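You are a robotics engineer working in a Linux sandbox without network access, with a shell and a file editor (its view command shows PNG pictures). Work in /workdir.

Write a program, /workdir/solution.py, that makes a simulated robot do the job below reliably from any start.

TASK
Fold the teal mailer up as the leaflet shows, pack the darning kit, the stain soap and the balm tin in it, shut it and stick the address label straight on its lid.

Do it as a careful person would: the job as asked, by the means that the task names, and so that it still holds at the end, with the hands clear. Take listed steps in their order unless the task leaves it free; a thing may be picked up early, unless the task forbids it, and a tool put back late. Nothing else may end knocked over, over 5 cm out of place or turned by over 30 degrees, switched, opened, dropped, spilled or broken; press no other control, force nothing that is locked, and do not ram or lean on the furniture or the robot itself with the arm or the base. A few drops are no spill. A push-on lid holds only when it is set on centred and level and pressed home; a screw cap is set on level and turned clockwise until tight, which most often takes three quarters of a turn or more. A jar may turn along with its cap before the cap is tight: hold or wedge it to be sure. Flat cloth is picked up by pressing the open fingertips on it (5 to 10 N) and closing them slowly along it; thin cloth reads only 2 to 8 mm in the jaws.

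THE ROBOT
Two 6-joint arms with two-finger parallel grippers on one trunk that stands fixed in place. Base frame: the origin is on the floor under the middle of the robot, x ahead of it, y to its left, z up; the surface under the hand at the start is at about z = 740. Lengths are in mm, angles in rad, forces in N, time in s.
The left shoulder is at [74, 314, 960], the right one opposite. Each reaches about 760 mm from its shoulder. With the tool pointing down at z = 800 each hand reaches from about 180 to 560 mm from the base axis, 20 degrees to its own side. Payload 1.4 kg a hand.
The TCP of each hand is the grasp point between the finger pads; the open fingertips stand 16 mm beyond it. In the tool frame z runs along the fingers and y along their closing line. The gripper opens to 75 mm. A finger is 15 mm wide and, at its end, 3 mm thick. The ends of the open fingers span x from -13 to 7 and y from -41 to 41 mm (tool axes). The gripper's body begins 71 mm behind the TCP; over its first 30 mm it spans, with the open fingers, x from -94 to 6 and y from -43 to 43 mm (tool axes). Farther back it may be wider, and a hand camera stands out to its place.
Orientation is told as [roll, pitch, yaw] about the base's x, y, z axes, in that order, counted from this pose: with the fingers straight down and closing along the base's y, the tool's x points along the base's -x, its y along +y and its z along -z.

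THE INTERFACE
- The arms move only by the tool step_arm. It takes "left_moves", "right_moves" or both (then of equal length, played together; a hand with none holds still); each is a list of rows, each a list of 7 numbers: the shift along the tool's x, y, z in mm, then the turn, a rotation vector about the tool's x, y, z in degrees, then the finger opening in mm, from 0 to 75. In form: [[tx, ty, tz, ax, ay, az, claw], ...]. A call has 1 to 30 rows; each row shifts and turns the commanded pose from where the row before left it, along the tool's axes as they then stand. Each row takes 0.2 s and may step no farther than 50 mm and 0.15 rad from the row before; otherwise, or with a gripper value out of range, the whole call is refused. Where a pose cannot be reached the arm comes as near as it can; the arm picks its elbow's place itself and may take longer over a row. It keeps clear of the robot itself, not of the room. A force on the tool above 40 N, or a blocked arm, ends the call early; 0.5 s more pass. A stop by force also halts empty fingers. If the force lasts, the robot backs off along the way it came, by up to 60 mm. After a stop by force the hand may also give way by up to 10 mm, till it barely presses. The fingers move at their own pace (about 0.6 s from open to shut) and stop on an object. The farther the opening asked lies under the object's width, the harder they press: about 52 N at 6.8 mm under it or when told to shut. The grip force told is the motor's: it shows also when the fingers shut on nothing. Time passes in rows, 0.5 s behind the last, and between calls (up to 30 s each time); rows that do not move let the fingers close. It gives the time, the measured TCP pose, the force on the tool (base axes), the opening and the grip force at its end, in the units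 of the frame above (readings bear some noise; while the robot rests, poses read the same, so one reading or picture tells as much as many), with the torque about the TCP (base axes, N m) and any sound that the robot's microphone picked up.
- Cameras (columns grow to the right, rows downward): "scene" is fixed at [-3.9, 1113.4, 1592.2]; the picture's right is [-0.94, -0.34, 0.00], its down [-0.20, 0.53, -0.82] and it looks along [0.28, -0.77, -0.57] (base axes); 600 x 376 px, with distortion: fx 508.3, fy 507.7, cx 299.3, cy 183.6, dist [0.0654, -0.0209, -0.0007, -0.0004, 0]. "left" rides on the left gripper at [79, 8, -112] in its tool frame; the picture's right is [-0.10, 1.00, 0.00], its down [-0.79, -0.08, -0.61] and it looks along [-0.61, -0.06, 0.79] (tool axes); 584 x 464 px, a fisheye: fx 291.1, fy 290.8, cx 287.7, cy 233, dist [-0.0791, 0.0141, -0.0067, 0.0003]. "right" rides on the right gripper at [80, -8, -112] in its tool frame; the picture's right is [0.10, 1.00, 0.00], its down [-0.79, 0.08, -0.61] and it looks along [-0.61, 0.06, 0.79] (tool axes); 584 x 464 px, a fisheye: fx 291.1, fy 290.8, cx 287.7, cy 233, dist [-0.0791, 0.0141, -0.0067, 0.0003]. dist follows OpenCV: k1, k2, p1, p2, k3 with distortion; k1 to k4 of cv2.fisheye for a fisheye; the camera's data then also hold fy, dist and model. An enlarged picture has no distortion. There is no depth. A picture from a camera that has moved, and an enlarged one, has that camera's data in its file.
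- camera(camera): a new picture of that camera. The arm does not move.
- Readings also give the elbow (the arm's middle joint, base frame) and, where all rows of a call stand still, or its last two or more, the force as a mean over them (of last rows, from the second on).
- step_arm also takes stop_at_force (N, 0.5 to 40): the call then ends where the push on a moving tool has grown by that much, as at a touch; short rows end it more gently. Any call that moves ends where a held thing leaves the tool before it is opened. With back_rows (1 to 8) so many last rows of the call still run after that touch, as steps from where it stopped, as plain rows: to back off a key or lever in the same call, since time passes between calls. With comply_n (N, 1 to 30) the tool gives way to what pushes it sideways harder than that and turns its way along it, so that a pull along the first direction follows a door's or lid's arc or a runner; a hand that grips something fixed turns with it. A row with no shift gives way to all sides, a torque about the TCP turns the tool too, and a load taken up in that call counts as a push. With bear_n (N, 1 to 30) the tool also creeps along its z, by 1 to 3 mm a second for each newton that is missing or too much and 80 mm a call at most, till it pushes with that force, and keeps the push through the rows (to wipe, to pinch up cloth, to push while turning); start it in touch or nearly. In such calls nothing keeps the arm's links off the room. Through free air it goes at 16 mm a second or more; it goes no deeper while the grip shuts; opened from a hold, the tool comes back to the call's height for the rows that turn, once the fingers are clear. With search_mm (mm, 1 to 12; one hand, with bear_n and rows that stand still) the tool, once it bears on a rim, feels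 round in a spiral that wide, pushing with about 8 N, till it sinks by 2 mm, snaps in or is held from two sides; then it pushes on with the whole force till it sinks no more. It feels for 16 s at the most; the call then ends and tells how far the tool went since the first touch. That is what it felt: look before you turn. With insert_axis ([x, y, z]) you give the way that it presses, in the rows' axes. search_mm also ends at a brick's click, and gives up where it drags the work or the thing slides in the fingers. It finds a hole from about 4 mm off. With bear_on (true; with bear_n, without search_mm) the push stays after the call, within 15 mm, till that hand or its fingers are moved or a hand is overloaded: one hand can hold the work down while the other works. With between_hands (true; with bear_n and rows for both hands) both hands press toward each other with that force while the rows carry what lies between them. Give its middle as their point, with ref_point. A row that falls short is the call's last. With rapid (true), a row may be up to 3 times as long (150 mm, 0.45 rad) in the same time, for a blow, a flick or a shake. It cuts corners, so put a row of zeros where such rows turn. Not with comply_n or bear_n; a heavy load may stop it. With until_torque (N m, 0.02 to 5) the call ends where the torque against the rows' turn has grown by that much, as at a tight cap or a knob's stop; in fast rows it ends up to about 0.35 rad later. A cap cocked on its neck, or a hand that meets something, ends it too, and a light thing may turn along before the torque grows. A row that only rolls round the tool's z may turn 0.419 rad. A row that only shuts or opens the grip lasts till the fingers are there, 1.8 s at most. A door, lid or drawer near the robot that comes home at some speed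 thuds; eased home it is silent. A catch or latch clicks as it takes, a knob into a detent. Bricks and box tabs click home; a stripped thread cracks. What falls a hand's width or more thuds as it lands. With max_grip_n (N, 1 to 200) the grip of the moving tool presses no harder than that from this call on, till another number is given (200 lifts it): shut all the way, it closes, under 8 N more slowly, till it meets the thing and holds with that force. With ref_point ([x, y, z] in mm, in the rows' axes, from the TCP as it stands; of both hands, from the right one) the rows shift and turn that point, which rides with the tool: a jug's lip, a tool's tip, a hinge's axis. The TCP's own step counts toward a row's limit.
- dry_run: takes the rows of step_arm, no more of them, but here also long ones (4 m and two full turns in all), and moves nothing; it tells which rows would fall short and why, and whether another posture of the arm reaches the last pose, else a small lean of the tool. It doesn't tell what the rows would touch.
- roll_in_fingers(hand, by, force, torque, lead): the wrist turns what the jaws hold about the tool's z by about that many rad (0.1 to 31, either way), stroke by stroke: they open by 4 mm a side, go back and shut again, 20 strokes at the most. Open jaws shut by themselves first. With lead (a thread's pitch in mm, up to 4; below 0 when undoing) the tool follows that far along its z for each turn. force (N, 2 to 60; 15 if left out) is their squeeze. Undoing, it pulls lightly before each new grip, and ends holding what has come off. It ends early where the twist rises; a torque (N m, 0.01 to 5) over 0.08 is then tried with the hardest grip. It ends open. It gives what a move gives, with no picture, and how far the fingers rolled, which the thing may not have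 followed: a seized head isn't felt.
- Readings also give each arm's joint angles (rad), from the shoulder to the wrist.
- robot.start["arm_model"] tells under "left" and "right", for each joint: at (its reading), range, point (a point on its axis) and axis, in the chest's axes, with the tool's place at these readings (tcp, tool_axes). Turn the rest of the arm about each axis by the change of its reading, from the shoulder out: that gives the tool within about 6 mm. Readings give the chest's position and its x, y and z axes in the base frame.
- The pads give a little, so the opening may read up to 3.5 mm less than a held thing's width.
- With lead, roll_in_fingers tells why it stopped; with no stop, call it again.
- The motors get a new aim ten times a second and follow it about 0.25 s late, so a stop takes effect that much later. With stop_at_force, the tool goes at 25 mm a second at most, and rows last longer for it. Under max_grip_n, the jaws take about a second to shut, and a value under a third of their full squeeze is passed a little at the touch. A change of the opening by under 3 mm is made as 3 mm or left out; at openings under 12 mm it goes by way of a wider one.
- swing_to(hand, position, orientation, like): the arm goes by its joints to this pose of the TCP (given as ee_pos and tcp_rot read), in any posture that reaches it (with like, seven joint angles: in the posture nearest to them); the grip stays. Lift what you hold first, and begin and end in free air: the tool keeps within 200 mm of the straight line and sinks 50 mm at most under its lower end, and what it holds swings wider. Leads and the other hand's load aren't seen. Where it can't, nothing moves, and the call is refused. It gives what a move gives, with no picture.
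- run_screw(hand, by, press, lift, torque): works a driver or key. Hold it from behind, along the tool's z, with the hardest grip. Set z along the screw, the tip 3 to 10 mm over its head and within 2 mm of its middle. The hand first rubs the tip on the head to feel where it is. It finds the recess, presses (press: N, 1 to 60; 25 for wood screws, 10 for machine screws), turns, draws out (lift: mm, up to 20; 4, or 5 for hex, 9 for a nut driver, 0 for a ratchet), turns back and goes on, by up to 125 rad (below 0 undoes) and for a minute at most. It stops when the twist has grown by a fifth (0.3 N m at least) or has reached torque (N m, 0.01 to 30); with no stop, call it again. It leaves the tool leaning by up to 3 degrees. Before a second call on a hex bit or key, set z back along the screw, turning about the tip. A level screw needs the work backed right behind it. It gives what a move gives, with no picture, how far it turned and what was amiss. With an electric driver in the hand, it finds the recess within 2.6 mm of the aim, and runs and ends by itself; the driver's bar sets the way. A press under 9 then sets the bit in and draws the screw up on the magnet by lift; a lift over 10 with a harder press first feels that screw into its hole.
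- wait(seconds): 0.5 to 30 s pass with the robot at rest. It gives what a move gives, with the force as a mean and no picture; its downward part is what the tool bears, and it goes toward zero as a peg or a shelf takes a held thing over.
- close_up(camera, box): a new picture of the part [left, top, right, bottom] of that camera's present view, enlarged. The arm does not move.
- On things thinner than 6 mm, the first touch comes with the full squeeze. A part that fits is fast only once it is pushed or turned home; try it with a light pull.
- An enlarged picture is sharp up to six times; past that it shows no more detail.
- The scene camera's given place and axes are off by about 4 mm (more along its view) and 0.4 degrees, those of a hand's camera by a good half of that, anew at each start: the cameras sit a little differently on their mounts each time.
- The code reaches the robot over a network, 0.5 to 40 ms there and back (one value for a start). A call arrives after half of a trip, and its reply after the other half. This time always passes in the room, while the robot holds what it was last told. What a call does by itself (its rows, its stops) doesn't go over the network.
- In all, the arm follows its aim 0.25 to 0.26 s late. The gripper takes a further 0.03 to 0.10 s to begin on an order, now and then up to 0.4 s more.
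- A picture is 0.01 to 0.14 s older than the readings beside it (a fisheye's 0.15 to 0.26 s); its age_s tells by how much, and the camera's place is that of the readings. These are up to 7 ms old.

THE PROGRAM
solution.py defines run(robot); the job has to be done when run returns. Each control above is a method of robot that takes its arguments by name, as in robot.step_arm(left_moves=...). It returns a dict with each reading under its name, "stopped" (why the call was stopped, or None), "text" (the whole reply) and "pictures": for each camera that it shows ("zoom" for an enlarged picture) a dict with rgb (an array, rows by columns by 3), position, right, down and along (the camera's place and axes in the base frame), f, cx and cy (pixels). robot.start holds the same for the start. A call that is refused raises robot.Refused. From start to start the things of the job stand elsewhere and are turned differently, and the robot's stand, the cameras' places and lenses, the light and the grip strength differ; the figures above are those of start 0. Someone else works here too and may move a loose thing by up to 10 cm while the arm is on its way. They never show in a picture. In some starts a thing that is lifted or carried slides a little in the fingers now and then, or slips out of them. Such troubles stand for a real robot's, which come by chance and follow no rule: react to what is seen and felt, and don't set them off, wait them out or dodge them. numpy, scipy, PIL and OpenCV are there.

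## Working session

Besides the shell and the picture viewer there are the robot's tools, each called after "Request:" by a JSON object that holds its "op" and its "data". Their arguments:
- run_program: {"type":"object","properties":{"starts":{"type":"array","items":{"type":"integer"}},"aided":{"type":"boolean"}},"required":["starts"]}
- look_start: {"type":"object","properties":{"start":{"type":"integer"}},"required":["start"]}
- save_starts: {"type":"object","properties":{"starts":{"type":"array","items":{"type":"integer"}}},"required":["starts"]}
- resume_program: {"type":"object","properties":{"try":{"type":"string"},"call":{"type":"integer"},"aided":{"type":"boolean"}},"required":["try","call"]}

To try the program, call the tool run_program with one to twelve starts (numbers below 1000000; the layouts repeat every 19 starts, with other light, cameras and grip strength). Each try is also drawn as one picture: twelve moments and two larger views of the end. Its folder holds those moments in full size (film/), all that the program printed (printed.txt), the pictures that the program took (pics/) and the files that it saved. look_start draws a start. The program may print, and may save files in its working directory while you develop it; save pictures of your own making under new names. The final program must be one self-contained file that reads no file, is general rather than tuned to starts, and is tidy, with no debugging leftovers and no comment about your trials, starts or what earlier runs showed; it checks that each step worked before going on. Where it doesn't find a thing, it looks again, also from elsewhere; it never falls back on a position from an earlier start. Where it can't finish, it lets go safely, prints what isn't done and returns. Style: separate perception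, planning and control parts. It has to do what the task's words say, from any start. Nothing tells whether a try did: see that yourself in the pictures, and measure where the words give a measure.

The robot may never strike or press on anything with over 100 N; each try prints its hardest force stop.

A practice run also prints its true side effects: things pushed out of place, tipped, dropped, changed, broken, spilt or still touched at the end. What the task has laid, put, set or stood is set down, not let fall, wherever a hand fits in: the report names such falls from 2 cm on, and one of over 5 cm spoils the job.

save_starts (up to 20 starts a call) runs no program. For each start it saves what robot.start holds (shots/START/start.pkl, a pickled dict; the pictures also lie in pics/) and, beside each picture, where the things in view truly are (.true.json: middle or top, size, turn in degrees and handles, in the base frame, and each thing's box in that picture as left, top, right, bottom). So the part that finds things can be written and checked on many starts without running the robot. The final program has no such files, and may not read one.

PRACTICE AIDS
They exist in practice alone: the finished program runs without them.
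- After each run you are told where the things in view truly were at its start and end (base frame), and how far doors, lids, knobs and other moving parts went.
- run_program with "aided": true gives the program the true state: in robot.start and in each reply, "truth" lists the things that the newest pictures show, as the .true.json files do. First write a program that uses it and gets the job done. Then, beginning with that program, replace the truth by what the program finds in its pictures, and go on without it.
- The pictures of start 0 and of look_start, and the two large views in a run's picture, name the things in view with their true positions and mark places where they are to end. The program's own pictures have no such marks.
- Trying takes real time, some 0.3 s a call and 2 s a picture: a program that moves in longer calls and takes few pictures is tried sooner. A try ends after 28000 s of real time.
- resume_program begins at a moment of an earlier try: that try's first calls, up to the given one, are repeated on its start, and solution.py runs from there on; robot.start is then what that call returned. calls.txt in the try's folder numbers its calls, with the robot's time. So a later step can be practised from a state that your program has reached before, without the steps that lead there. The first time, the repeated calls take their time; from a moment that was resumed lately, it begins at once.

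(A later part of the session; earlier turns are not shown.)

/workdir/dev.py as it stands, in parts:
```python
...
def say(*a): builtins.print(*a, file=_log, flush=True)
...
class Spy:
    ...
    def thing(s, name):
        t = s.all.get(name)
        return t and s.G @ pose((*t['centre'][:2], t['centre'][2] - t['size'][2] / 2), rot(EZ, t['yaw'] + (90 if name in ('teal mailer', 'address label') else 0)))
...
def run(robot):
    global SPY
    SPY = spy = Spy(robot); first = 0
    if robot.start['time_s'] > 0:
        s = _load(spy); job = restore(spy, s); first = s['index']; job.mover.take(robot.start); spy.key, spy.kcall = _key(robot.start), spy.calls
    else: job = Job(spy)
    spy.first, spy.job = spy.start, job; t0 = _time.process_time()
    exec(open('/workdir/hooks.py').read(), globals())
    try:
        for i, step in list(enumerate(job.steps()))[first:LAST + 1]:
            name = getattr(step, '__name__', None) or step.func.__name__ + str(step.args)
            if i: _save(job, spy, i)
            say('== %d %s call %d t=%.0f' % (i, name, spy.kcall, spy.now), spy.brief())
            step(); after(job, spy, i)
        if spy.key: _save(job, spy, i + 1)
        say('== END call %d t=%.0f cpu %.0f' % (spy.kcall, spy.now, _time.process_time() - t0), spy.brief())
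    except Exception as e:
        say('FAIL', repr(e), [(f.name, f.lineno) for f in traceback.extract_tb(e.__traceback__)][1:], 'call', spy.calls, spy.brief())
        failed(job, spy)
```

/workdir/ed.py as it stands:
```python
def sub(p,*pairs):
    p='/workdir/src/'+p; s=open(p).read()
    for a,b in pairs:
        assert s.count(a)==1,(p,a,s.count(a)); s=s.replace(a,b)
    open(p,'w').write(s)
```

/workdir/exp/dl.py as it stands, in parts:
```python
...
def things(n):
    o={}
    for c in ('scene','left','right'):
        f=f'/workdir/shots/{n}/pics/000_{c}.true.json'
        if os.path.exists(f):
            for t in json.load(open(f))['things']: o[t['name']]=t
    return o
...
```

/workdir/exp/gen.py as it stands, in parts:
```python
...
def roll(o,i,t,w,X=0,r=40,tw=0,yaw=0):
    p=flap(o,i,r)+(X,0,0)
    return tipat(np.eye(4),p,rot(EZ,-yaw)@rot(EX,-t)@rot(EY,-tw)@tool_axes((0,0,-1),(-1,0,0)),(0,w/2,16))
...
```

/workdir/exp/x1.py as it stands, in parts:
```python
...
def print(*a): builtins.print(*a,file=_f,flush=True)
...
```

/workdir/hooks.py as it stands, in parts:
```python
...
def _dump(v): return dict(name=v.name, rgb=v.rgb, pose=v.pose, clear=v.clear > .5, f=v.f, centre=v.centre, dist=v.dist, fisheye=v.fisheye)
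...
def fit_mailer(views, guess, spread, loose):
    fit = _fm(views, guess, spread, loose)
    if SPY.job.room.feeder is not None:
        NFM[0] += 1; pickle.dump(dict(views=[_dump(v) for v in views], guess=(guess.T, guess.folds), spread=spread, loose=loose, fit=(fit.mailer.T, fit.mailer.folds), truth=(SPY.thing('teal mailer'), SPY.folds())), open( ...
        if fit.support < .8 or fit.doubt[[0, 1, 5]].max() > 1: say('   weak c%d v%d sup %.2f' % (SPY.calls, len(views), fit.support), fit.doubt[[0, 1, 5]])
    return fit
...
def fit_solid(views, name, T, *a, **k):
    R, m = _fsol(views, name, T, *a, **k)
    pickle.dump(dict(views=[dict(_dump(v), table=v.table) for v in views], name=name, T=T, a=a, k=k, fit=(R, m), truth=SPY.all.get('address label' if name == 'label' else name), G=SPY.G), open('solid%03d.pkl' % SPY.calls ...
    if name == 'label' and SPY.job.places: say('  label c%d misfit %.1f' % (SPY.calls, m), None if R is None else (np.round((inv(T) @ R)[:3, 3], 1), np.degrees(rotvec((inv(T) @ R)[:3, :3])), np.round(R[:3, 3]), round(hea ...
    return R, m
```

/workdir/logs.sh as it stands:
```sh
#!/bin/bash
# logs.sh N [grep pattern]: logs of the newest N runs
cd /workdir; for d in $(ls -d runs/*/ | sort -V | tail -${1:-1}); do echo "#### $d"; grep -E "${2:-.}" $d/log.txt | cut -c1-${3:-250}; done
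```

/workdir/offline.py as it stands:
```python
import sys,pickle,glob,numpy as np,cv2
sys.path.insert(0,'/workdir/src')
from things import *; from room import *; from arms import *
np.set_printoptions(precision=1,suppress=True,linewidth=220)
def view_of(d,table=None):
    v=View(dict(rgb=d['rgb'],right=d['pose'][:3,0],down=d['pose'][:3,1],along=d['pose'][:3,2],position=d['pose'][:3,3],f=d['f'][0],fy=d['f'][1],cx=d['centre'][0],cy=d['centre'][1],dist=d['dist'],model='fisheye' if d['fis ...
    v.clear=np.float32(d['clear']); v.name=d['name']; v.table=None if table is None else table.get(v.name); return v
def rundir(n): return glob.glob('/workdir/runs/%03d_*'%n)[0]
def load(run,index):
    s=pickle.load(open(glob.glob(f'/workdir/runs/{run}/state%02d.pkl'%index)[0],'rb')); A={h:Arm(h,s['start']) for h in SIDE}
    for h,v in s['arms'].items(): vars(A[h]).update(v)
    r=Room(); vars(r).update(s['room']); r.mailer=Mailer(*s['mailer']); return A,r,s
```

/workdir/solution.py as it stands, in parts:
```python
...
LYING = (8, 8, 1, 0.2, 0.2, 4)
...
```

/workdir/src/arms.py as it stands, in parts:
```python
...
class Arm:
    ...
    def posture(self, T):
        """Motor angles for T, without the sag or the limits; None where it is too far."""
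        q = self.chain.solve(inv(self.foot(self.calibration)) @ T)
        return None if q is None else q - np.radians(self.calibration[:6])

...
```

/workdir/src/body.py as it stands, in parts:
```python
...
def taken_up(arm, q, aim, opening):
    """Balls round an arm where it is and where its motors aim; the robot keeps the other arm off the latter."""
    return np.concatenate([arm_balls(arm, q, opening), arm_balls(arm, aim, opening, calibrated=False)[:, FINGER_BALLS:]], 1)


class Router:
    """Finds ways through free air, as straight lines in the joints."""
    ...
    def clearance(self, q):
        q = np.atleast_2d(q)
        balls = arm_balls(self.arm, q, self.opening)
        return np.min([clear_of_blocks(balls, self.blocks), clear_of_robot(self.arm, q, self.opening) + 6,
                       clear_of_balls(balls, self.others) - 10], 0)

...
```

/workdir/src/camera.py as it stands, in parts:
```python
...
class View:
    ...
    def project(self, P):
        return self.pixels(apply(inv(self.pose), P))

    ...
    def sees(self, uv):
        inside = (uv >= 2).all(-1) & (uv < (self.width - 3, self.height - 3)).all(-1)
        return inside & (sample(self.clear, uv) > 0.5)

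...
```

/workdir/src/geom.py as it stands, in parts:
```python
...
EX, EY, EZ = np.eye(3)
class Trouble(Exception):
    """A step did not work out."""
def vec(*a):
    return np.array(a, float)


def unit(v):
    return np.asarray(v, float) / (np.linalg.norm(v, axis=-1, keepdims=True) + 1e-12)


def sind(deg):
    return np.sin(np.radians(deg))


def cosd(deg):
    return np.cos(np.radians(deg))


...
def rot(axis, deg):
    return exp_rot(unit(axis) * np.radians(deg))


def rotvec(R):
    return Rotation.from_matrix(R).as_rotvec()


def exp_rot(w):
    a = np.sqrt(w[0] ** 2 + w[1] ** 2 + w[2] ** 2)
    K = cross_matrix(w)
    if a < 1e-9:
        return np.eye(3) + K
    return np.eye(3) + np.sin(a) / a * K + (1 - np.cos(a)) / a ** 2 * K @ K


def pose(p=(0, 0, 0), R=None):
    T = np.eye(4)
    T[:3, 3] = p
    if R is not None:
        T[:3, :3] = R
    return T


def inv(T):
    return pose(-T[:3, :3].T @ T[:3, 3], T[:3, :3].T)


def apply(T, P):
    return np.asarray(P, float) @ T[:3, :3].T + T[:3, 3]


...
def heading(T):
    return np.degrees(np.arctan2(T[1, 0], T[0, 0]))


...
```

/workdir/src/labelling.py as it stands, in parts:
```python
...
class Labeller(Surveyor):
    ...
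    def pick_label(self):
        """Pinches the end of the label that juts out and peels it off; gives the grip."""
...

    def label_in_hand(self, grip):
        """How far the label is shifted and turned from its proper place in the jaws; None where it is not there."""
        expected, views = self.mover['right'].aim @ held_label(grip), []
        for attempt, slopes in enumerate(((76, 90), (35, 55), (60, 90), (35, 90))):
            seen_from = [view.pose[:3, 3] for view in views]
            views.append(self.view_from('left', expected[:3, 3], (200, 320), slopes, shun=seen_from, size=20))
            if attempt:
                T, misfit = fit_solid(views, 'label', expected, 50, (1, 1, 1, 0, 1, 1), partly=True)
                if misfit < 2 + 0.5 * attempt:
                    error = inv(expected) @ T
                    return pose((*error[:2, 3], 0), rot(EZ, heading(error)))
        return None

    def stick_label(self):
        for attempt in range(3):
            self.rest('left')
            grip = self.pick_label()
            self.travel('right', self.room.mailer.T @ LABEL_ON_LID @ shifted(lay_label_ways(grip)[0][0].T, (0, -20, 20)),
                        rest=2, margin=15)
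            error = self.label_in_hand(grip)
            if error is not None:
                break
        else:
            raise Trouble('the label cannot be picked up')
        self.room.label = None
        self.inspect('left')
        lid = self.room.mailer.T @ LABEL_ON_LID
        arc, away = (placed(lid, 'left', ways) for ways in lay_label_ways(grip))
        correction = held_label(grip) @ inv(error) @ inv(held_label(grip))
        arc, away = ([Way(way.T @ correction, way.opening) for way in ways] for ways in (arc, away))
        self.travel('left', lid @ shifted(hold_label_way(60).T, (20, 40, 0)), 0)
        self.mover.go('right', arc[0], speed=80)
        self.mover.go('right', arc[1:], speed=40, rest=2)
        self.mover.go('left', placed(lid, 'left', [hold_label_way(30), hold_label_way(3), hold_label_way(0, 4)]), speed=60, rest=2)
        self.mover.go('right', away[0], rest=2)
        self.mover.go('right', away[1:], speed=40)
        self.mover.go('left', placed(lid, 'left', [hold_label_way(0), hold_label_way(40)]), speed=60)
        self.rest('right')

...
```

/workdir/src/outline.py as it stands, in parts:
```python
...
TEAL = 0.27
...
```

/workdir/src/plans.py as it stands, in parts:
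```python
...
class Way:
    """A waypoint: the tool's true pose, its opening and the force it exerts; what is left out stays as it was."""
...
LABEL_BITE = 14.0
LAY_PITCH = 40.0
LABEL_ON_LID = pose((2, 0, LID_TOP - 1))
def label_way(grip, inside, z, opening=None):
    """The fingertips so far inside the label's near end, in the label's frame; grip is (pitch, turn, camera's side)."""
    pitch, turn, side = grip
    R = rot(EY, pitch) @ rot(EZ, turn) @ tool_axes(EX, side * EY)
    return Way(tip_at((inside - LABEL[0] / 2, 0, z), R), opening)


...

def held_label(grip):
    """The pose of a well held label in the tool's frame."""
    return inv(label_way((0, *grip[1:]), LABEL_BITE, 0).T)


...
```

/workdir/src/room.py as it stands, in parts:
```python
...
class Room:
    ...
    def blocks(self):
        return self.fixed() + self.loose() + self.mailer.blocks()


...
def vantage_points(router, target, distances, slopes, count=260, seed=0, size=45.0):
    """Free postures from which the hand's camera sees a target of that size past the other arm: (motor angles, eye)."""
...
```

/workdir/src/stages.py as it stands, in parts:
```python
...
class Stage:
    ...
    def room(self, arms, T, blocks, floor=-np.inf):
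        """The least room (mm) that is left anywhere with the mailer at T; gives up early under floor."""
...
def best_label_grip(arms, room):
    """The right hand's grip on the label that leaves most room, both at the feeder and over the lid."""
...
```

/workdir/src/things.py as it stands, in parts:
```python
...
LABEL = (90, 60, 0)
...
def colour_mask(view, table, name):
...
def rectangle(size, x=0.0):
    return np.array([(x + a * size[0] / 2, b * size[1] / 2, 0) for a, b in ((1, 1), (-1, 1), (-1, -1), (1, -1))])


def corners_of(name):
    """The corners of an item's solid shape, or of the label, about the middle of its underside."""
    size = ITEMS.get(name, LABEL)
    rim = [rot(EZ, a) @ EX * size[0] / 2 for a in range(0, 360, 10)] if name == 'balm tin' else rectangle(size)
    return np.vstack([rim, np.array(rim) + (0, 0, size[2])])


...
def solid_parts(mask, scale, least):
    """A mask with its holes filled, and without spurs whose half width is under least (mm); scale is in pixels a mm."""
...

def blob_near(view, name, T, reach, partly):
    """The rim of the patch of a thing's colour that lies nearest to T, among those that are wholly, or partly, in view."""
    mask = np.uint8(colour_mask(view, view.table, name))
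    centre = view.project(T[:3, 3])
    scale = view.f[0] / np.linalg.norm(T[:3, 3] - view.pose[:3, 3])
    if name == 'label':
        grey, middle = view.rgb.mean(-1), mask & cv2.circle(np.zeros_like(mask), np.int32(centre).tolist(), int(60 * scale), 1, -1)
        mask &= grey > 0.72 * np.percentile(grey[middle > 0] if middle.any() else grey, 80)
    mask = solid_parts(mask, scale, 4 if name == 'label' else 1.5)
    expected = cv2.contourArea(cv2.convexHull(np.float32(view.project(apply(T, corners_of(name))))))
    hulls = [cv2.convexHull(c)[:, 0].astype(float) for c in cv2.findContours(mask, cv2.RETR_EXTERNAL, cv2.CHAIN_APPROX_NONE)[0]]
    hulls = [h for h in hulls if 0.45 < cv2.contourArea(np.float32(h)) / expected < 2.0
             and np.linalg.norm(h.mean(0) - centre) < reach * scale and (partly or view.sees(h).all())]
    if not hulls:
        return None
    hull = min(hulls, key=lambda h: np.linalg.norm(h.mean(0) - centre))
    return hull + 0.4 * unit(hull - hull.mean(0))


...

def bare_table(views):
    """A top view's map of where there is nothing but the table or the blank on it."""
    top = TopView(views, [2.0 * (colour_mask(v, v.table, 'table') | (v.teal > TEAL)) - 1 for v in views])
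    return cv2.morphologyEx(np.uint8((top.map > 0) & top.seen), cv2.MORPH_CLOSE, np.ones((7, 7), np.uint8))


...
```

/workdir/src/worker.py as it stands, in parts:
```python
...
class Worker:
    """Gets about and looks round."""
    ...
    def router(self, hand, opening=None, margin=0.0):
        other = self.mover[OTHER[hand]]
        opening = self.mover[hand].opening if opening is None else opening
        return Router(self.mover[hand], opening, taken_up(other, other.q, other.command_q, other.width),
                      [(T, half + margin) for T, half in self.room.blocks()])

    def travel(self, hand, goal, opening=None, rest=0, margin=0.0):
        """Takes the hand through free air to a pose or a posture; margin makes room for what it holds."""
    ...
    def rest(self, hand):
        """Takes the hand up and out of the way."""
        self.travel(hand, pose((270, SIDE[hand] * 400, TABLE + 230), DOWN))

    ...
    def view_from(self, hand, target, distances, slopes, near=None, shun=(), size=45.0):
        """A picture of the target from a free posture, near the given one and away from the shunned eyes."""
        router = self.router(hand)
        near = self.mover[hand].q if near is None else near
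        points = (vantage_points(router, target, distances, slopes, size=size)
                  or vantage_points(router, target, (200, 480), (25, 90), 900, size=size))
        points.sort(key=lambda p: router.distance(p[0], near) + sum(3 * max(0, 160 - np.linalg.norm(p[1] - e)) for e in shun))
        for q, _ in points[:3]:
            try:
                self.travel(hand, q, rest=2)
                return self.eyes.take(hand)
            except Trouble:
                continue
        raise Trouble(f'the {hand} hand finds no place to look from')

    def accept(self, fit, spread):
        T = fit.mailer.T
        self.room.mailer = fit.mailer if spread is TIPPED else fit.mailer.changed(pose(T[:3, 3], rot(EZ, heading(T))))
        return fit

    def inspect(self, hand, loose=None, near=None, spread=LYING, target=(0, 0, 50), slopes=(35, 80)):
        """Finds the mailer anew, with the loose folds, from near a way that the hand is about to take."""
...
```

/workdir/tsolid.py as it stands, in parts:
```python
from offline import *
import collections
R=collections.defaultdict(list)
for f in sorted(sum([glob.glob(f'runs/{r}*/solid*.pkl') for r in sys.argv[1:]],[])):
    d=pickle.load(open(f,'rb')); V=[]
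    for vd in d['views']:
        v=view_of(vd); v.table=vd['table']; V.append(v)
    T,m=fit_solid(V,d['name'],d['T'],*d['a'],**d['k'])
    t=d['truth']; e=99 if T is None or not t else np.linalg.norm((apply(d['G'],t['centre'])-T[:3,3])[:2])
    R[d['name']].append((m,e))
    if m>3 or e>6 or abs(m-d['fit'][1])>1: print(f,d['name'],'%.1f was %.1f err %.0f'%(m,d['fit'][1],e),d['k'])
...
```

View /workdir/v/a.png

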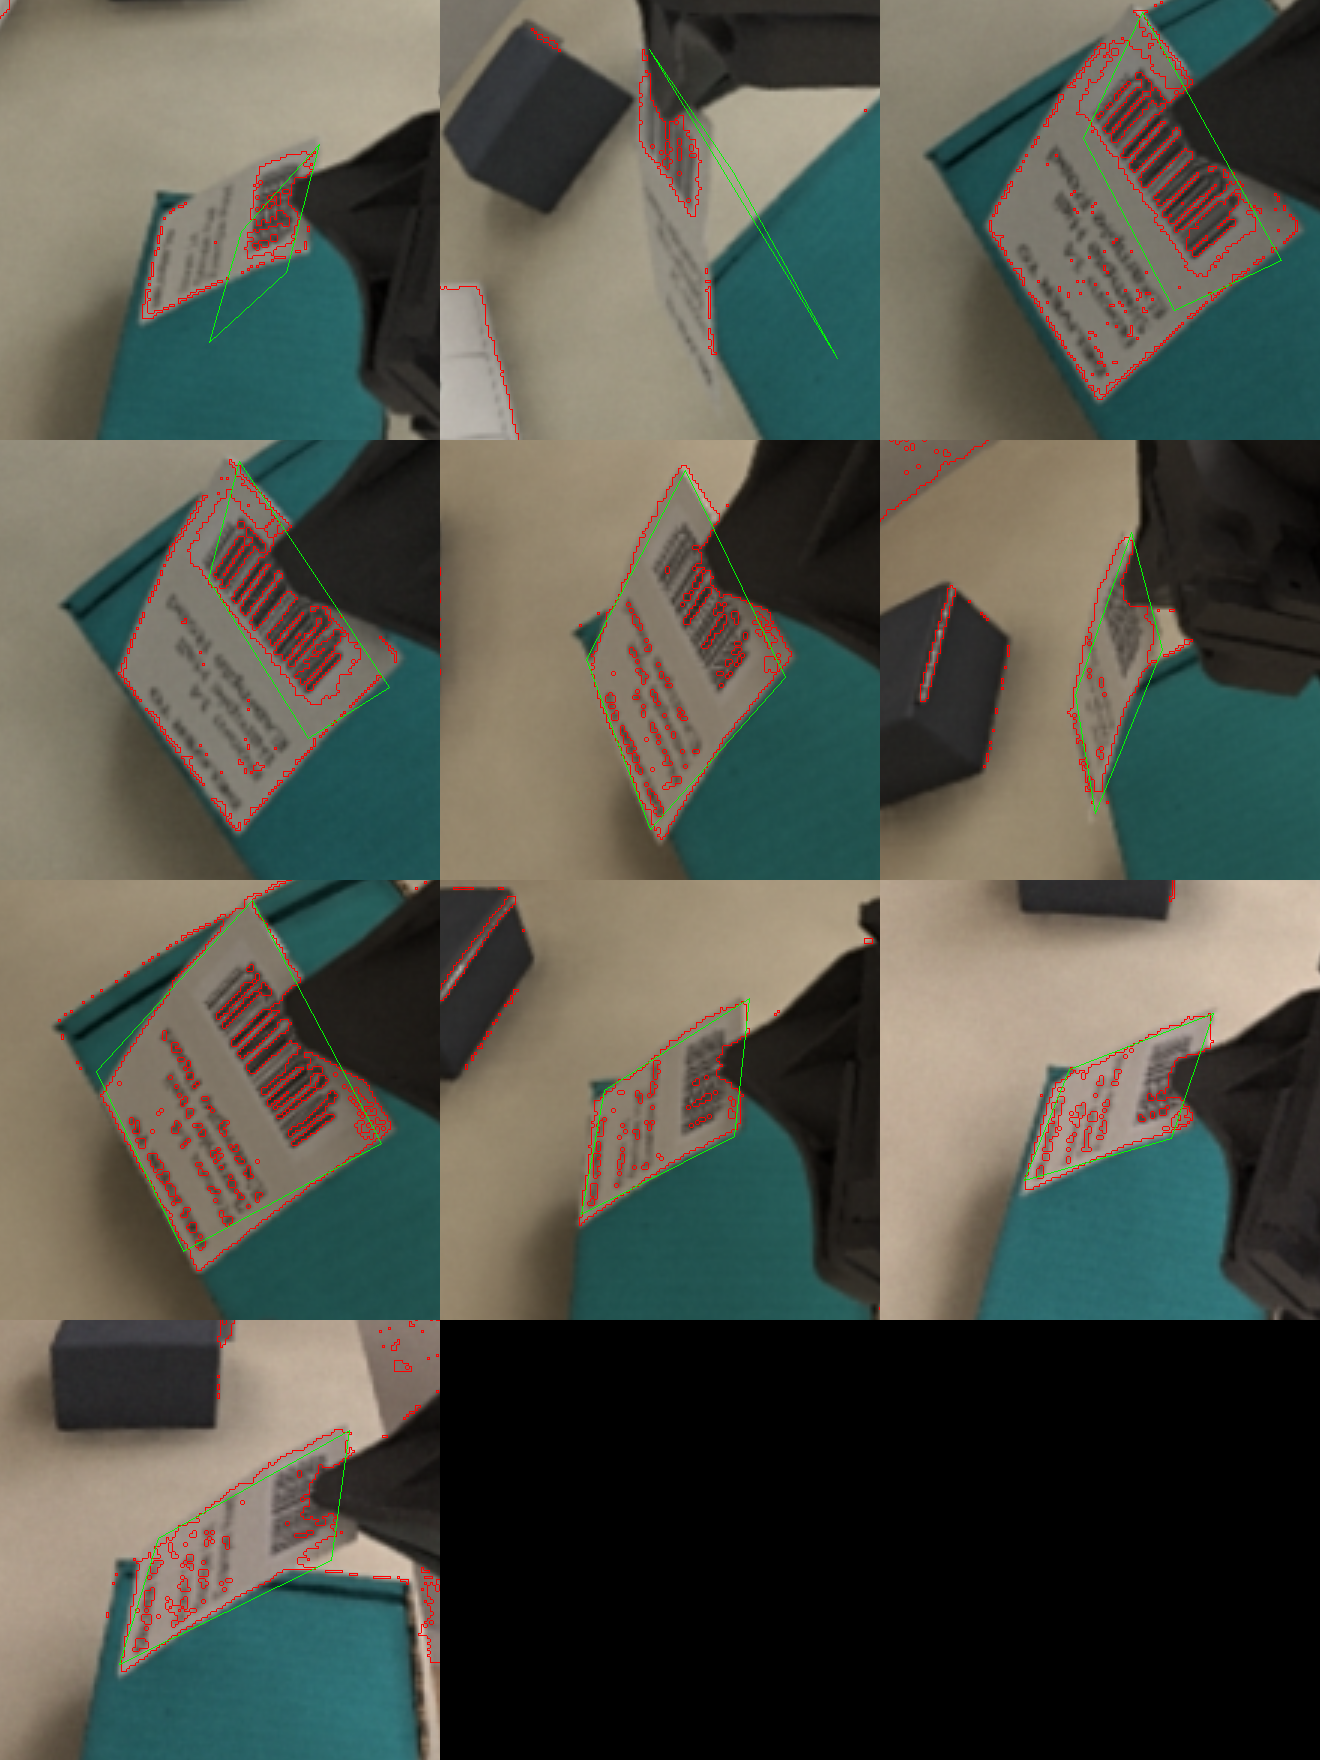

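```bash
cd /workdir && cat src/camera.py | sed -n 1,92p; sed -n 60,127p src/body.py; grep -n "fit_solid" src/*.py tsolid.py
```

```text
import cv2
import numpy as np
from geom import *


class View:
    """One picture with its camera: pose (x right, y down, z along) and lens."""

    def __init__(self, data):
        self.rgb = np.ascontiguousarray(data['rgb'])
        self.height, self.width = self.rgb.shape[:2]
        axes = np.column_stack([data['right'], data['down'], data['along']])
        self.pose = pose(data['position'], Rotation.from_matrix(axes).as_matrix())
        self.f = vec(data['f'], data.get('fy', data['f']))
        self.centre = vec(data['cx'], data['cy'])
        self.fisheye = data.get('model') == 'fisheye'
        self.dist = np.array(data.get('dist', np.zeros(5)), float)
        self.red, green, blue = cv2.split(self.rgb.astype(np.float32))
        self.teal = np.minimum(1 - (self.red + 4) / ((green + blue) / 2 + 4), 2 * (green + 4) / (blue + 4) - 1.25)
        self.clear = np.ones((self.height, self.width), np.float32)

    def pixels(self, P):
        """Pixels of points given in the camera's own axes."""
        x, y, z = P[..., 0], P[..., 1], P[..., 2]
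        k = self.dist
        if self.fisheye:
            r = np.hypot(x, y) + 1e-9
            t = np.minimum(np.arctan2(r, z), 1.5)
            s = t * (1 + t * t * (k[0] + t * t * (k[1] + t * t * (k[2] + t * t * k[3])))) / r
            a, b = x * s, y * s
        else:
            z = np.maximum(z, 1.0)
            a, b = x / z, y / z
            r2 = np.minimum(a * a + b * b, 1.5)
            s = 1 + r2 * (k[0] + r2 * (k[1] + r2 * k[4]))
            a, b = (a * s + 2 * k[2] * a * b + k[3] * (r2 + 2 * a * a),
                    b * s + k[2] * (r2 + 2 * b * b) + 2 * k[3] * a * b)
        return np.stack([a, b], -1) * self.f + self.centre

    def project(self, P):
        return self.pixels(apply(inv(self.pose), P))

    def rays(self, uv):
        """Unit directions of pixels, in the camera's own axes."""
        ab = (np.asarray(uv, float) - self.centre) / self.f
        k = self.dist
        if self.fisheye:
            r = np.linalg.norm(ab, axis=-1) + 1e-9
            t = r.copy()
            for _ in range(12):
                t = np.minimum(r / (1 + t * t * (k[0] + t * t * (k[1] + t * t * (k[2] + t * t * k[3])))), 1.5)
            return np.concatenate([ab * (np.sin(t) / r)[..., None], np.cos(t)[..., None]], -1)
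        d = np.concatenate([ab, np.ones(ab.shape[:-1] + (1,))], -1)
        for _ in range(6):
            d[..., :2] += (np.asarray(uv, float) - self.pixels(d * 100)) / self.f
        return d / np.linalg.norm(d, axis=-1, keepdims=True)

    def on_plane(self, uv, z):
        d = self.rays(uv) @ self.pose[:3, :3].T
        return self.pose[:3, 3] + d * ((z - self.pose[2, 3]) / np.minimum(d[..., 2:], -1e-3))

    def hide(self, balls):
        """Marks as not clear what balls (x, y, z, radius) cover, and the black rim round a fisheye's picture."""
        u, v = np.meshgrid(np.arange(1.5, self.width, 4), np.arange(1.5, self.height, 4))
        uv = np.stack([u, v], -1)
        centres = apply(inv(self.pose), balls[:, :3])
        distance = np.linalg.norm(centres, axis=1)
        far = distance > balls[:, 3] + 50
        edge = np.sqrt(1 - (balls[far, 3] / distance[far]) ** 2)
        clear = (self.rays(uv) @ unit(centres[far]).T < edge).all(-1)
        if self.fisheye:
            clear &= np.linalg.norm((uv - self.centre) / self.f, axis=-1) < 0.96
        self.clear = cv2.resize(clear.astype(np.float32), (self.width, self.height))

    def sees(self, uv):
        inside = (uv >= 2).all(-1) & (uv < (self.width - 3, self.height - 3)).all(-1)
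        return inside & (sample(self.clear, uv) > 0.5)

    def hues(self, table):
        """Redness, blueness and brightness of each pixel, compared with the table's colour."""
        ratio = (cv2.GaussianBlur(self.rgb, (0, 0), 0.6).astype(np.float32) + 2) / np.float32(table + 2)
        return np.log(ratio[..., 0] / ratio[..., 1]), np.log(ratio[..., 2] / ratio[..., 1]), ratio.mean(-1)


def sample(image, uv):
    """Bilinear samples of an image at an array of pixels."""
    flat = uv.reshape(-1, 2).astype(np.float32)
    count = len(flat)
    grid = np.zeros((-(-max(count, 1) // 1024) * 1024, 2), np.float32)
    grid[:count] = flat
    out = cv2.remap(image, grid.reshape(-1, 1024, 2), None, cv2.INTER_LINEAR, borderMode=cv2.BORDER_REPLICATE)
    return out.reshape((-1,) + image.shape[2:])[:count].reshape(uv.shape[:-1] + image.shape[2:])
def clear_of_robot(arm, q, opening):
    """Room (mm) that the motors' aims leave to the joint limits, to a stretched elbow, to the stand and to the upper arm."""
    lower, upper = np.split(arm_balls(arm, q, opening, calibrated=False), [-UPPER_ARM_BALLS], 1)
    return np.min([60 * np.minimum(arm.chain.margin(q), q[:, 2] - 0.4) + 6, clear_of_blocks(lower, [BEAM, POST]) - 8,
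                   clear_of_balls(lower[:, :HAND_BALLS], upper) - 14], 0)


def taken_up(arm, q, aim, opening):
    """Balls round an arm where it is and where its motors aim; the robot keeps the other arm off the latter."""
    return np.concatenate([arm_balls(arm, q, opening), arm_balls(arm, aim, opening, calibrated=False)[:, FINGER_BALLS:]], 1)


class Router:
    """Finds ways through free air, as straight lines in the joints."""

    def __init__(self, arm, opening, other_balls, blocks):
        self.arm, self.opening, self.others, self.blocks = arm, opening, other_balls, blocks + [TABLE_TOP]
        self.wanted = None

    def clearance(self, q):
        q = np.atleast_2d(q)
        balls = arm_balls(self.arm, q, self.opening)
        return np.min([clear_of_blocks(balls, self.blocks), clear_of_robot(self.arm, q, self.opening) + 6,
                       clear_of_balls(balls, self.others) - 10], 0)

    def distance(self, a, b):
        return np.linalg.norm((a - b) * (450, 450, 350, 220, 180, 110))

    def is_free(self, a, b, ends):
        """Whether the line keeps its distance, which may shrink toward the ends of the way."""
        q = np.linspace(a, b, 2 + int(self.distance(a, b) / 18))
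        wanted = np.full(len(q), self.wanted)
        for end, room in ends:
            wanted = np.minimum(wanted, [room - 3 + 0.08 * self.distance(p, end) for p in q])
        return (self.clearance(q) >= wanted).all()

    def route(self, start, goal, extra=0.0):
        """Postures from start to goal, the goal included, with extra room; two trees grow toward each other."""
        self.wanted = 22.0 + extra
        ends = [(q, self.clearance(q)[0]) for q in (start, goal)]
        if self.is_free(start, goal, ends):
            return [goal]
        random = np.random.default_rng(0)
        trees = [[[start]], [[goal]]]
        for k in range(900):
            grown, facing = trees[k % 2], trees[1 - k % 2]
            path = grown[int(random.integers(len(grown))) if k % 4 > 1 else 0]
            T = self.arm.true_at(path[-1])
            step = random.normal(size=3) * 60 + (0, 0, 50) - T[:3, 2] * random.uniform(0, 90)
            q = self.arm.posture(shifted(T, step) @ pose(R=exp_rot(random.normal(size=3) * 0.25)))
            if q is None:
                continue
            q += (facing[0][0] - q) * random.uniform(0, 0.5) * (k % 3 == 0)
            if self.clearance(q)[0] < self.wanted or not self.is_free(path[-1], q, ends):
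                continue
            grown.append(path + [q])
            for other in sorted(facing, key=lambda p: self.distance(p[-1], q) + 60 * len(p))[:3]:
                if self.is_free(q, other[-1], ends):
                    joined = grown[-1] + other[::-1]
                    return self.shortened(joined[::-1] if k % 2 else joined, ends)
        raise Trouble(f'the {self.arm.name} arm finds no free way')

    def shortened(self, path, ends):
        kept, i = [], 0
        while i < len(path) - 1:
            i = next(j for j in range(len(path) - 1, i, -1) if j == i + 1 or self.is_free(path[i], path[j], ends))
            kept.append(path[i])
        return kept
src/labelling.py:10:        T, misfit = fit_solid([self.view_from('right', room.label[:3, 3], (240, 360), (55, 90))], 'label', room.label)
src/labelling.py:20:            T, misfit = fit_solid([self.eyes.take('right')], 'label', self.room.label, partly=True)
src/labelling.py:35:                T, misfit = fit_solid(views, 'label', expected, 50, (1, 1, 1, 0, 1, 1), partly=True)
src/labelling.py:74:        T, misfit = fit_solid([self.view_from('left', lid[:3, 3], (260, 360), (60, 90))], 'label', lid, 40)
src/packing.py:21:        T, misfit = (None, np.inf) if view is None else fit_solid([view], name, before)
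src/packing.py:23:            T, misfit = fit_solid([self.view_from('left', before[:3, 3], (260, 360), (50, 90))], name, before)
src/packing.py:123:            T, misfit = fit_solid(views, name, expected, 70, partly=True)
src/survey.py:57:                T, misfit = fit_solid([self.view_from(hand, T[:3, 3], (240, 360), (55, 90))], name, T, 60)
src/things.py:127:def fit_solid(views, name, T, reach=130.0, free=(1, 1, 0, 0, 0, 1), partly=False):
tsolid.py:8:    T,m=fit_solid(V,d['name'],d['T'],*d['a'],**d['k'])
```

```bash
cd /workdir && python3 - <<'E'
from ed import sub
s=open('src/things.py').read()
a=s.index('def blob_near('); b=s.index('def bare_table(')
s=s[:a]+'''def rims(mask):
    """The convex rims of a mask's patches."""
    hulls = [cv2.convexHull(c)[:, 0].astype(float) for c in cv2.findContours(mask, cv2.RETR_EXTERNAL, cv2.CHAIN_APPROX_NONE)[0]]
    return [hull + 0.4 * unit(hull - hull.mean(0)) for hull in hulls if len(hull) > 2]


def area(points):
    return cv2.contourArea(cv2.convexHull(np.float32(points)))


def blob_near(view, name, T, reach, partly):
    """The rim of the patch of a thing's colour that lies nearest to T, among those that are wholly, or partly, in view."""
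    mask = np.uint8(colour_mask(view, view.table, name))
    centre, scale = view.project(T[:3, 3]), view.scale(T[:3, 3])
    if name == 'label':
        grey, middle = view.rgb.mean(-1), mask & cv2.circle(np.zeros_like(mask), np.int32(centre).tolist(), int(60 * scale), 1, -1)
        mask &= grey > 0.72 * np.percentile(grey[middle > 0] if middle.any() else grey, 80)
    expected = area(view.project(apply(T, corners_of(name))))
    found = [rim for rim in rims(solid_parts(mask, scale, 4 if name == 'label' else 1.5)) if 0.45 < area(rim) / expected < 2.0
             and np.linalg.norm(rim.mean(0) - centre) < reach * scale and (partly or view.sees(rim).all())]
    return min(found, key=lambda rim: np.linalg.norm(rim.mean(0) - centre), default=None)


def fit_shape(patches, corners, T, spread, yaws=(0,)):
    """The pose near T at which a shape covers its patches (view, rim) best, and the misfit (mm).

    spread tells how far the shifts and turns along T's axes are likely to be off.
    """
    ways = np.array([(cosd(a), sind(a)) for a in range(0, 360, 10)])
    free, spread = np.array(spread) > 0, np.array(spread, float)

    def placed(x):
        change = np.zeros(6)
        change[free] = x
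        return T @ pose(change[:3], exp_rot(np.radians(change[3:])))

    def errors(x):
        P = apply(placed(x), corners)
        return np.concatenate([((view.project(P) @ ways.T).max(0) - (rim @ ways.T).max(0)) / view.scale(P.mean(0))
                               for view, rim in patches] + [1.5 * x / spread[free]])

    best = min((least_squares(errors, np.r_[np.zeros(5), yaw][free], loss='soft_l1') for yaw in yaws), key=lambda s: s.cost)
    return placed(best.x), float(np.sqrt(np.mean(best.fun ** 2)))


def fit_solid(views, name, T, reach=130.0, partly=False):
    """The level pose near T of an item or of the label on its feeder, and the misfit (mm); None if unseen."""
    patches = [(v, rim) for v in views for rim in [blob_near(v, name, T, reach, partly)] if rim is not None]
    if not patches:
        return None, np.inf
    yaws = (0,) if name in ('label', 'balm tin') else (0, 60, -60)
    return fit_shape(patches, corners_of(name), T, (1000, 1000, 0, 0, 0, 1000), yaws)


def hanging_label(bite):
    """The corners of the label as it droops from the jaws, about the fingertips."""
    middle = np.cumsum([(-bite, 0, 0)] + [LABEL[0] / 3 * vec(cosd(a), 0, -sind(a)) for a in (0, 8, 12)], 0)
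    return np.vstack([middle + (0, s * LABEL[1] / 2, 0) for s in (1, -1)])


def fit_on_lid(view, lid, corners, T, spread):
    """Like fit_shape, for the label as it shows against the shut lid; None if there is none."""
    edge = rectangle((124, 198))
    outline = view.project(apply(lid, np.linspace(edge, np.roll(edge, -1, 0), 5, axis=1).reshape(-1, 3)))
    inside = cv2.fillPoly(np.zeros(view.red.shape, np.uint8), [np.int32(outline)], 1) > 0
    dark, light = np.percentile(view.red[inside], (30, 96)) if inside.any() else (0, 0)
    mask = np.uint8(inside & (view.red > (dark + light) / 2) & (view.teal < TEAL))
    rim = max(rims(solid_parts(mask, view.scale(T[:3, 3]), 4)), key=area, default=None)
    if light < 1.5 * dark + 10 or rim is None or area(rim) < 0.3 * area(view.project(apply(T, corners))):
        return None, np.inf
    return fit_shape([(view, rim)], corners, T, spread)


'''+s[b:]
open('src/things.py','w').write(s)
sub('camera.py',('''    def rays(self, uv):''','''    def scale(self, point):
        """Pixels to the mm, at a point."""
        return self.f[0] / np.linalg.norm(point - self.pose[:3, 3])

    def rays(self, uv):'''))
sub('plans.py',('''def held_label(grip):
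    """The pose of a well held label in the tool's frame."""
    return inv(label_way((0, *grip[1:]), LABEL_BITE, 0).T)
''','''def show_label_way(grip):
    """The label hangs over the middle of the lid."""
    return label_way((LAY_PITCH, *grip[1:]), 22, 88)


def held_label(grip):
    """A well held label's axes at the fingertips, in the tool's frame."""
    return inv(label_way((0, *grip[1:]), LABEL[0] / 2, 0).T)
'''))
s=open('src/labelling.py').read()
a=s.index('    def label_in_hand('); b=s.index("        self.room.label = None")
s=s[:a]+'''    def lid_frame(self):
        return self.room.mailer.T @ LABEL_ON_LID

    def label_in_hand(self, grip):
        """How far the label is shifted and turned from its proper place in the jaws; None where it is not there."""
        views, seen = [], False
        for attempt in range(3):
            self.travel('right', self.lid_frame() @ show_label_way(grip).T, rest=2, margin=15)
            expected = self.mover['right'].pose @ held_label(grip)
            views.append(self.view_from('left', apply(self.lid_frame(), (0, 0, 55)), (210, 330), (72, 90),
                                        shun=[view.pose[:3, 3] for view in views], size=12))
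            fit = fit_mailer(views[-1:], self.room.mailer, LYING, {})
            if fit.support < 0.5:
                self.inspect('left')
                continue
            self.accept(fit, LYING)
            T, misfit = fit_on_lid(views[-1], self.lid_frame(), hanging_label(LABEL_BITE), expected, (5, 10, 2, 1, 3, 10))
            seen |= T is not None
            if misfit < 1.2 + 0.4 * attempt:
                error = inv(expected) @ T
                return pose((*error[:2, 3], 0), rot(EZ, heading(error)))
        return np.eye(4) if seen else None

    def stick_label(self):
        for attempt in range(3):
            self.rest('left')
            grip = self.pick_label()
            error = self.label_in_hand(grip)
            if error is not None:
                break
        else:
            raise Trouble('the label cannot be picked up')
'''+s[b:]
s=s.replace('''        self.inspect('left')
        lid = self.room.mailer.T @ LABEL_ON_LID
''','''        lid = self.lid_frame()
''').replace("lid = self.room.mailer.T @ LABEL_ON_LID\n        self.travel","lid = self.lid_frame()\n        self.travel")
s=s.replace("""        T, misfit = fit_solid([self.view_from('left', lid[:3, 3], (260, 360), (60, 90))], 'label', lid, 40)
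""","""        view = self.inspect('left', slopes=(60, 88)).views[-1]
        lid = self.lid_frame()
        T, misfit = fit_on_lid(view, lid, corners_of('label'), lid, (30, 30, 2, 0, 0, 30))
""")
open('src/labelling.py','w').write(s)
s=open('hooks.py').read()
s+='''
_fol = fit_on_lid
def fit_on_lid(view, lid, corners, T, spread):
    R, m = _fol(view, lid, corners, T, spread); t = SPY.all.get('address label')
    pickle.dump(dict(view=_dump(view), lid=lid, corners=corners, T=T, spread=spread, truth=t, G=SPY.G, box=SPY.thing('teal mailer')), open('lid%03d.pkl' % SPY.calls, 'wb'))
    say('  label c%d onlid misfit %.1f' % (SPY.calls, m), None if R is None else (np.round((inv(T) @ R)[:3, 3], 1), np.degrees(rotvec((inv(T) @ R)[:3, :3]))), 'eye', apply(inv(lid), view.pose[:3, 3]).round(),
        'true in box', apply(inv(SPY.thing('teal mailer')) @ SPY.G, t['centre']).round(), t['yaw'] - SPY.all['teal mailer']['yaw'], t['tilt'])
    return R, m
'''
s=s.replace("if name == 'label' and SPY.job.places: say(","if name == 'label' and SPY.job.places and m > 2: say(")
open('hooks.py','w').write(s)
E
grep -n "def unit" -A3 src/geom.py; python3 build.py dev; echo "" > verbose.txt; cat > /tmp/x.py <<'E'
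_vf = Worker.view_from
def view_from(s, hand, target, distances, slopes, near=None, shun=(), size=45.0):
    if size < 20: say('   points', len(vantage_points(s.router(hand), target, distances, slopes, size=size)), 'room now', s.router(hand).clearance(s.mover[hand].q))
    return _vf(s, hand, target, distances, slopes, near, shun, size)
Worker.view_from = view_from
E
```

```text
20:def unit(v):
21-    return np.asarray(v, float) / (np.linalg.norm(v, axis=-1, keepdims=True) + 1e-12)
22-
23-
2722 lines
```

Request:
{"op": "resume_program", "data": {"try": "111_start10", "call": 391, "aided": true}}

```text
start 10: the program ran to its end; ended at 956 s after 41 calls; force stops 0; side effects: none; picture: runs/112_start10/film.png
truly, at the start (base frame, mm): teal mailer middle [355.0, -101.0, 741.0], turned -77.0 degrees; darning kit middle [457.0, 308.0, 748.0], turned -3.0 degrees; teal mailer inside top [359.0, -100.0, 743.0], turned -77.0 degrees; stain soap middle [355.0, 352.0, 748.0], turned -60.0 degrees; balm tin middle [520.0, 210.0, 748.0], turned 162.0 degrees; address label middle [422.0, -401.0, 815.0], turned -100.0 degrees; teal mailer front wall middle [260.0, -123.0, 741.0], turned to 0.0 degrees (shut 90.0, open 0.0); teal mailer left inner wall middle [307.0, 105.0, 741.0], turned to 0.0 degrees (shut 90.0, open 0.0); teal mailer left outer wall middle [324.0, 33.0, 741.0], turned to 0.0 degrees (shut 90.0, open 0.0); teal mailer left front ear middle [232.0, 2.0, 741.0], turned to -0.0 degrees (shut 90.0, open 0.0); teal mailer back wall middle [451.0, -78.0, 741.0], turned to -0.0 degrees (shut 90.0, open 0.0); teal mailer left wall top middle [315.0, 69.0, 741.0], turned to 0.0 degrees (shut 90.0, open 0.0); teal mailer right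 front ear middle [291.0, -248.0, 741.0], turned to -0.0 degrees (shut 90.0, open 0.0); teal mailer right outer wall middle [387.0, -235.0, 741.0], turned to 0.0 degrees (shut 90.0, open 0.0); teal mailer left back ear middle [420.0, 47.0, 741.0], turned to 0.0 degrees (shut 90.0, open 0.0); teal mailer right wall top middle [395.0, -271.0, 741.0], turned to 0.0 degrees (shut 90.0, open 0.0)
truly, at the end (base frame, mm): address label middle [403.0, 26.0, 809.0], turned -92.0 degrees; label feeder middle [459.0, -408.0, 777.0], turned -100.0 degrees; teal mailer left wall top middle [406.0, 126.0, 809.0], turned to 92.6 degrees (shut 90.0, open 0.0); teal mailer left outer wall middle [407.0, 129.0, 776.0], turned to 89.6 degrees (shut 90.0, open 0.0); teal mailer left inner wall middle [406.0, 122.0, 776.0], turned to 86.8 degrees (shut 90.0, open 0.0); teal mailer right wall top middle [396.0, -74.0, 809.0], turned to 92.3 degrees (shut 90.0, open 0.0); teal mailer right outer wall middle [396.0, -78.0, 776.0], turned to 89.6 degrees (shut 90.0, open 0.0); teal mailer right inner wall middle [396.0, -71.0, 776.0], turned to 87.1 degrees (shut 90.0, open 0.0); teal mailer right lid wing middle [397.0, -60.0, 782.0], turned to 103.2 degrees (shut 90.0, open 0.0); teal mailer front wall middle [337.0, 29.0, 775.0], turned to 89.4 degrees (shut 90.0, open 0.0); teal mailer tuck flap middle [340.0, 29.0, 774.0], turned to 88.4 degrees (shut 90.0, open 0.0); teal mailer lid middle [402.0, 26.0, 807.0], turned to 91.2 degrees (shut 90.0, open 0.0)
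truly, parts that move: teal mailer front wall turns from 90 (shut) to 0 (open) degrees: 0 at the start, 0 to 89.5 on the way, 89.4 at the end; teal mailer left inner wall turns from 90 (shut) to 0 (open) degrees: 0 at the start, 0 to 110.3 on the way, 86.8 at the end; teal mailer left outer wall turns from 90 (shut) to 0 (open) degrees: 0 at the start, -0.1 to 90.3 on the way, 89.6 at the end; teal mailer left front ear turns from 90 (shut) to 0 (open) degrees: -0 at the start, -0 to 156.3 on the way, 89.6 at the end; teal mailer back wall turns from 90 (shut) to 0 (open) degrees: -0 at the start, -0 to 161.9 on the way, 90.9 at the end; teal mailer left wall top turns from 90 (shut) to 0 (open) degrees: 0 at the start, 0 to 97.9 on the way, 92.6 at the end; teal mailer right front ear turns from 90 (shut) to 0 (open) degrees: -0 at the start, -0 to 156 on the way, 89.6 at the end; teal mailer right outer wall turns from 90 (shut) to 0 (open) degrees: 0 at the start, -3.4 to 90.3 on the way, 89.6 at the end
```

```bash
cd /workdir && ./logs.sh 1 . 200 | sed -E 's/ 14<inspect.*//' | head -70
```

```text
#### runs/112_start10/
== 19 stick_label call 391 t=871 TRUE 402,24,-3 t0 F89 B91 L91 T88 lfe90 lbe90 lw102 lo90 lt93 li87
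   points 0 room now [26.1]
  fit1 c402 v1 sup 0.89 n169 err [-1.8 -1.4 -0.4] -1  14<label_in_hand:2586<stick_label:25
  label c402 onlid misfit 5.0 (array([18.2,  7.3, -1.1]), array([ -6. ,   7.8, -26. ])) eye [-45. 200. 325.] true in box [ -3.  -3. 138.] 0.0 46
   points 0 room now [33.8]
  fit2 c405 v1 sup 0.90 n226 err [ 0.9 -3.3 -0.6] 0  14<label_in_hand:2586<stick_label:25
  label c405 onlid misfit inf None eye [-65. 195. 148.] true in box [ -4.  -5. 138.] 0.0 46
   points 0 room now [33.9]
  fit3 c408 v1 sup 0.90 n123 err [-1.4 -0.2 -0.8] -0  14<label_in_hand:2586<stick_label:25
  label c408 onlid misfit 1.2 (array([-0.9, -3.5, -0. ]), array([ 2.6, -0.7, -0.8])) eye [-30.  29. 242.] true in box [ -2.  -5. 134.] 1.0 46
== 20 smooth_label call 416 t=926 TRUE 401,24,-3 t0 F89 B91 L91 T88 lfe90 lbe90 lw102 lo90 lt93 li87 rw103 rt92
  fit4 c431 v1 sup 0.87 n157 err [-0.2  0.6 -0.9] -0 
  label c431 onlid misfit 0.3 (array([1.2, 0.5, 0.2]), array([0. , 0. , 0.8])) eye [-84.  10. 235.] true in box [ 2.  0. 70.] 1.0 2
== END call 432 t=956 cpu 3 TRUE 401,24,-3 t0 lfe90 lbe90 lw102 lo90 lt93 li87 rfe90 rw103 ro90 rt92 ri87
```

```bash
cd /workdir && cat > /tmp/l1.py <<'E'
import sys; sys.path.insert(0,'/workdir')
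from offline import *
from stages import *
for run in ('111_start10','111_start9','111_start7','111_start3','106_start4'):
    A,r,s=load(run,19); lid=r.mailer.T@LABEL_ON_LID; grip=best_label_grip(A,r)
    for name,T in (('as is',lid@show_label_way(grip).T),):
        a=A['right']; q=a.posture(T); R=Router(A['left'],0,taken_up(a,q,q,0),r.blocks())
        for sl,d in (((72,90),(210,330)),((72,90),(200,400)),((62,90),(200,400))):
            P=vantage_points(R,apply(lid,(0,0,55)),d,sl,1500,size=12)
            E=apply(inv(lid),np.array([e for _,e in P])) if P else np.zeros((1,3))
            print(run,grip,sl,d,len(P),E.min(0).round(),E.max(0).round(), (np.abs(E[:,1])<50).sum())
E
python3 /tmp/l1.py
```

```text
111_start10 (47, -10, -1) (72, 90) (210, 330) 10 [-59.  -4. 262.] [-23.  74. 349.] 8
111_start10 (47, -10, -1) (72, 90) (200, 400) 10 [-86.  -4. 253.] [-35.  51. 375.] 9
111_start10 (47, -10, -1) (62, 90) (200, 400) 12 [-104.  -13.  245.] [ 14. 126. 382.] 5
111_start9 (55, -10, -1) (72, 90) (210, 330) 13 [-86.   2. 274.] [-21.  72. 361.] 10
111_start9 (55, -10, -1) (72, 90) (200, 400) 8 [-55.   2. 277.] [-23.  78. 351.] 5
111_start9 (55, -10, -1) (62, 90) (200, 400) 16 [-105.   -0.  255.] [-15. 126. 356.] 9
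111_start7 (47, -10, -1) (72, 90) (210, 330) 19 [-63. -24. 262.] [ -5.  74. 349.] 16
111_start7 (47, -10, -1) (72, 90) (200, 400) 18 [-86. -24. 252.] [  9.  78. 375.] 15
111_start7 (47, -10, -1) (62, 90) (200, 400) 19 [-105.  -13.  245.] [ 20. 133. 382.] 9
111_start3 (47, -10, -1) (72, 90) (210, 330) 40 [-84. -24. 262.] [ 14.  75. 375.] 31
111_start3 (47, -10, -1) (72, 90) (200, 400) 31 [-85. -22. 252.] [ 14.  80. 375.] 26
111_start3 (47, -10, -1) (62, 90) (200, 400) 30 [-102.  -12.  245.] [ 22. 127. 388.] 17
106_start4 (47, -10, -1) (72, 90) (210, 330) 21 [-62. -26. 261.] [  8.  72. 349.] 19
106_start4 (47, -10, -1) (72, 90) (200, 400) 19 [-88. -18. 252.] [  7.  71. 375.] 16
106_start4 (47, -10, -1) (62, 90) (200, 400) 20 [-108.  -15.  245.] [ 18. 130. 407.] 10
```

```bash
cd /workdir && python3 - <<'E'
from ed import sub
sub('worker.py',('''        points = (vantage_points(router, target, distances, slopes, size=size)
''','''        points = (vantage_points(router, target, distances, slopes, size=size)
                  or vantage_points(router, target, distances, slopes, 1800, 1, size)
'''))
sub('labelling.py',("(210, 330), (72, 90),","(210, 320), (74, 90),"))
E
python3 build.py dev; cat > /tmp/x.py <<'E'
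_plw = pick_label_ways
def pick_label_ways(grip):
    D = pose((-31, 0, 0)) @ pose((0, 6, 0), rot(EZ, -8)) @ pose((31, 0, 0))
    return [[Way(None if w.T is None else D @ w.T, w.opening) for w in g] for g in _plw(grip)]
E
```

```text
2723 lines
```

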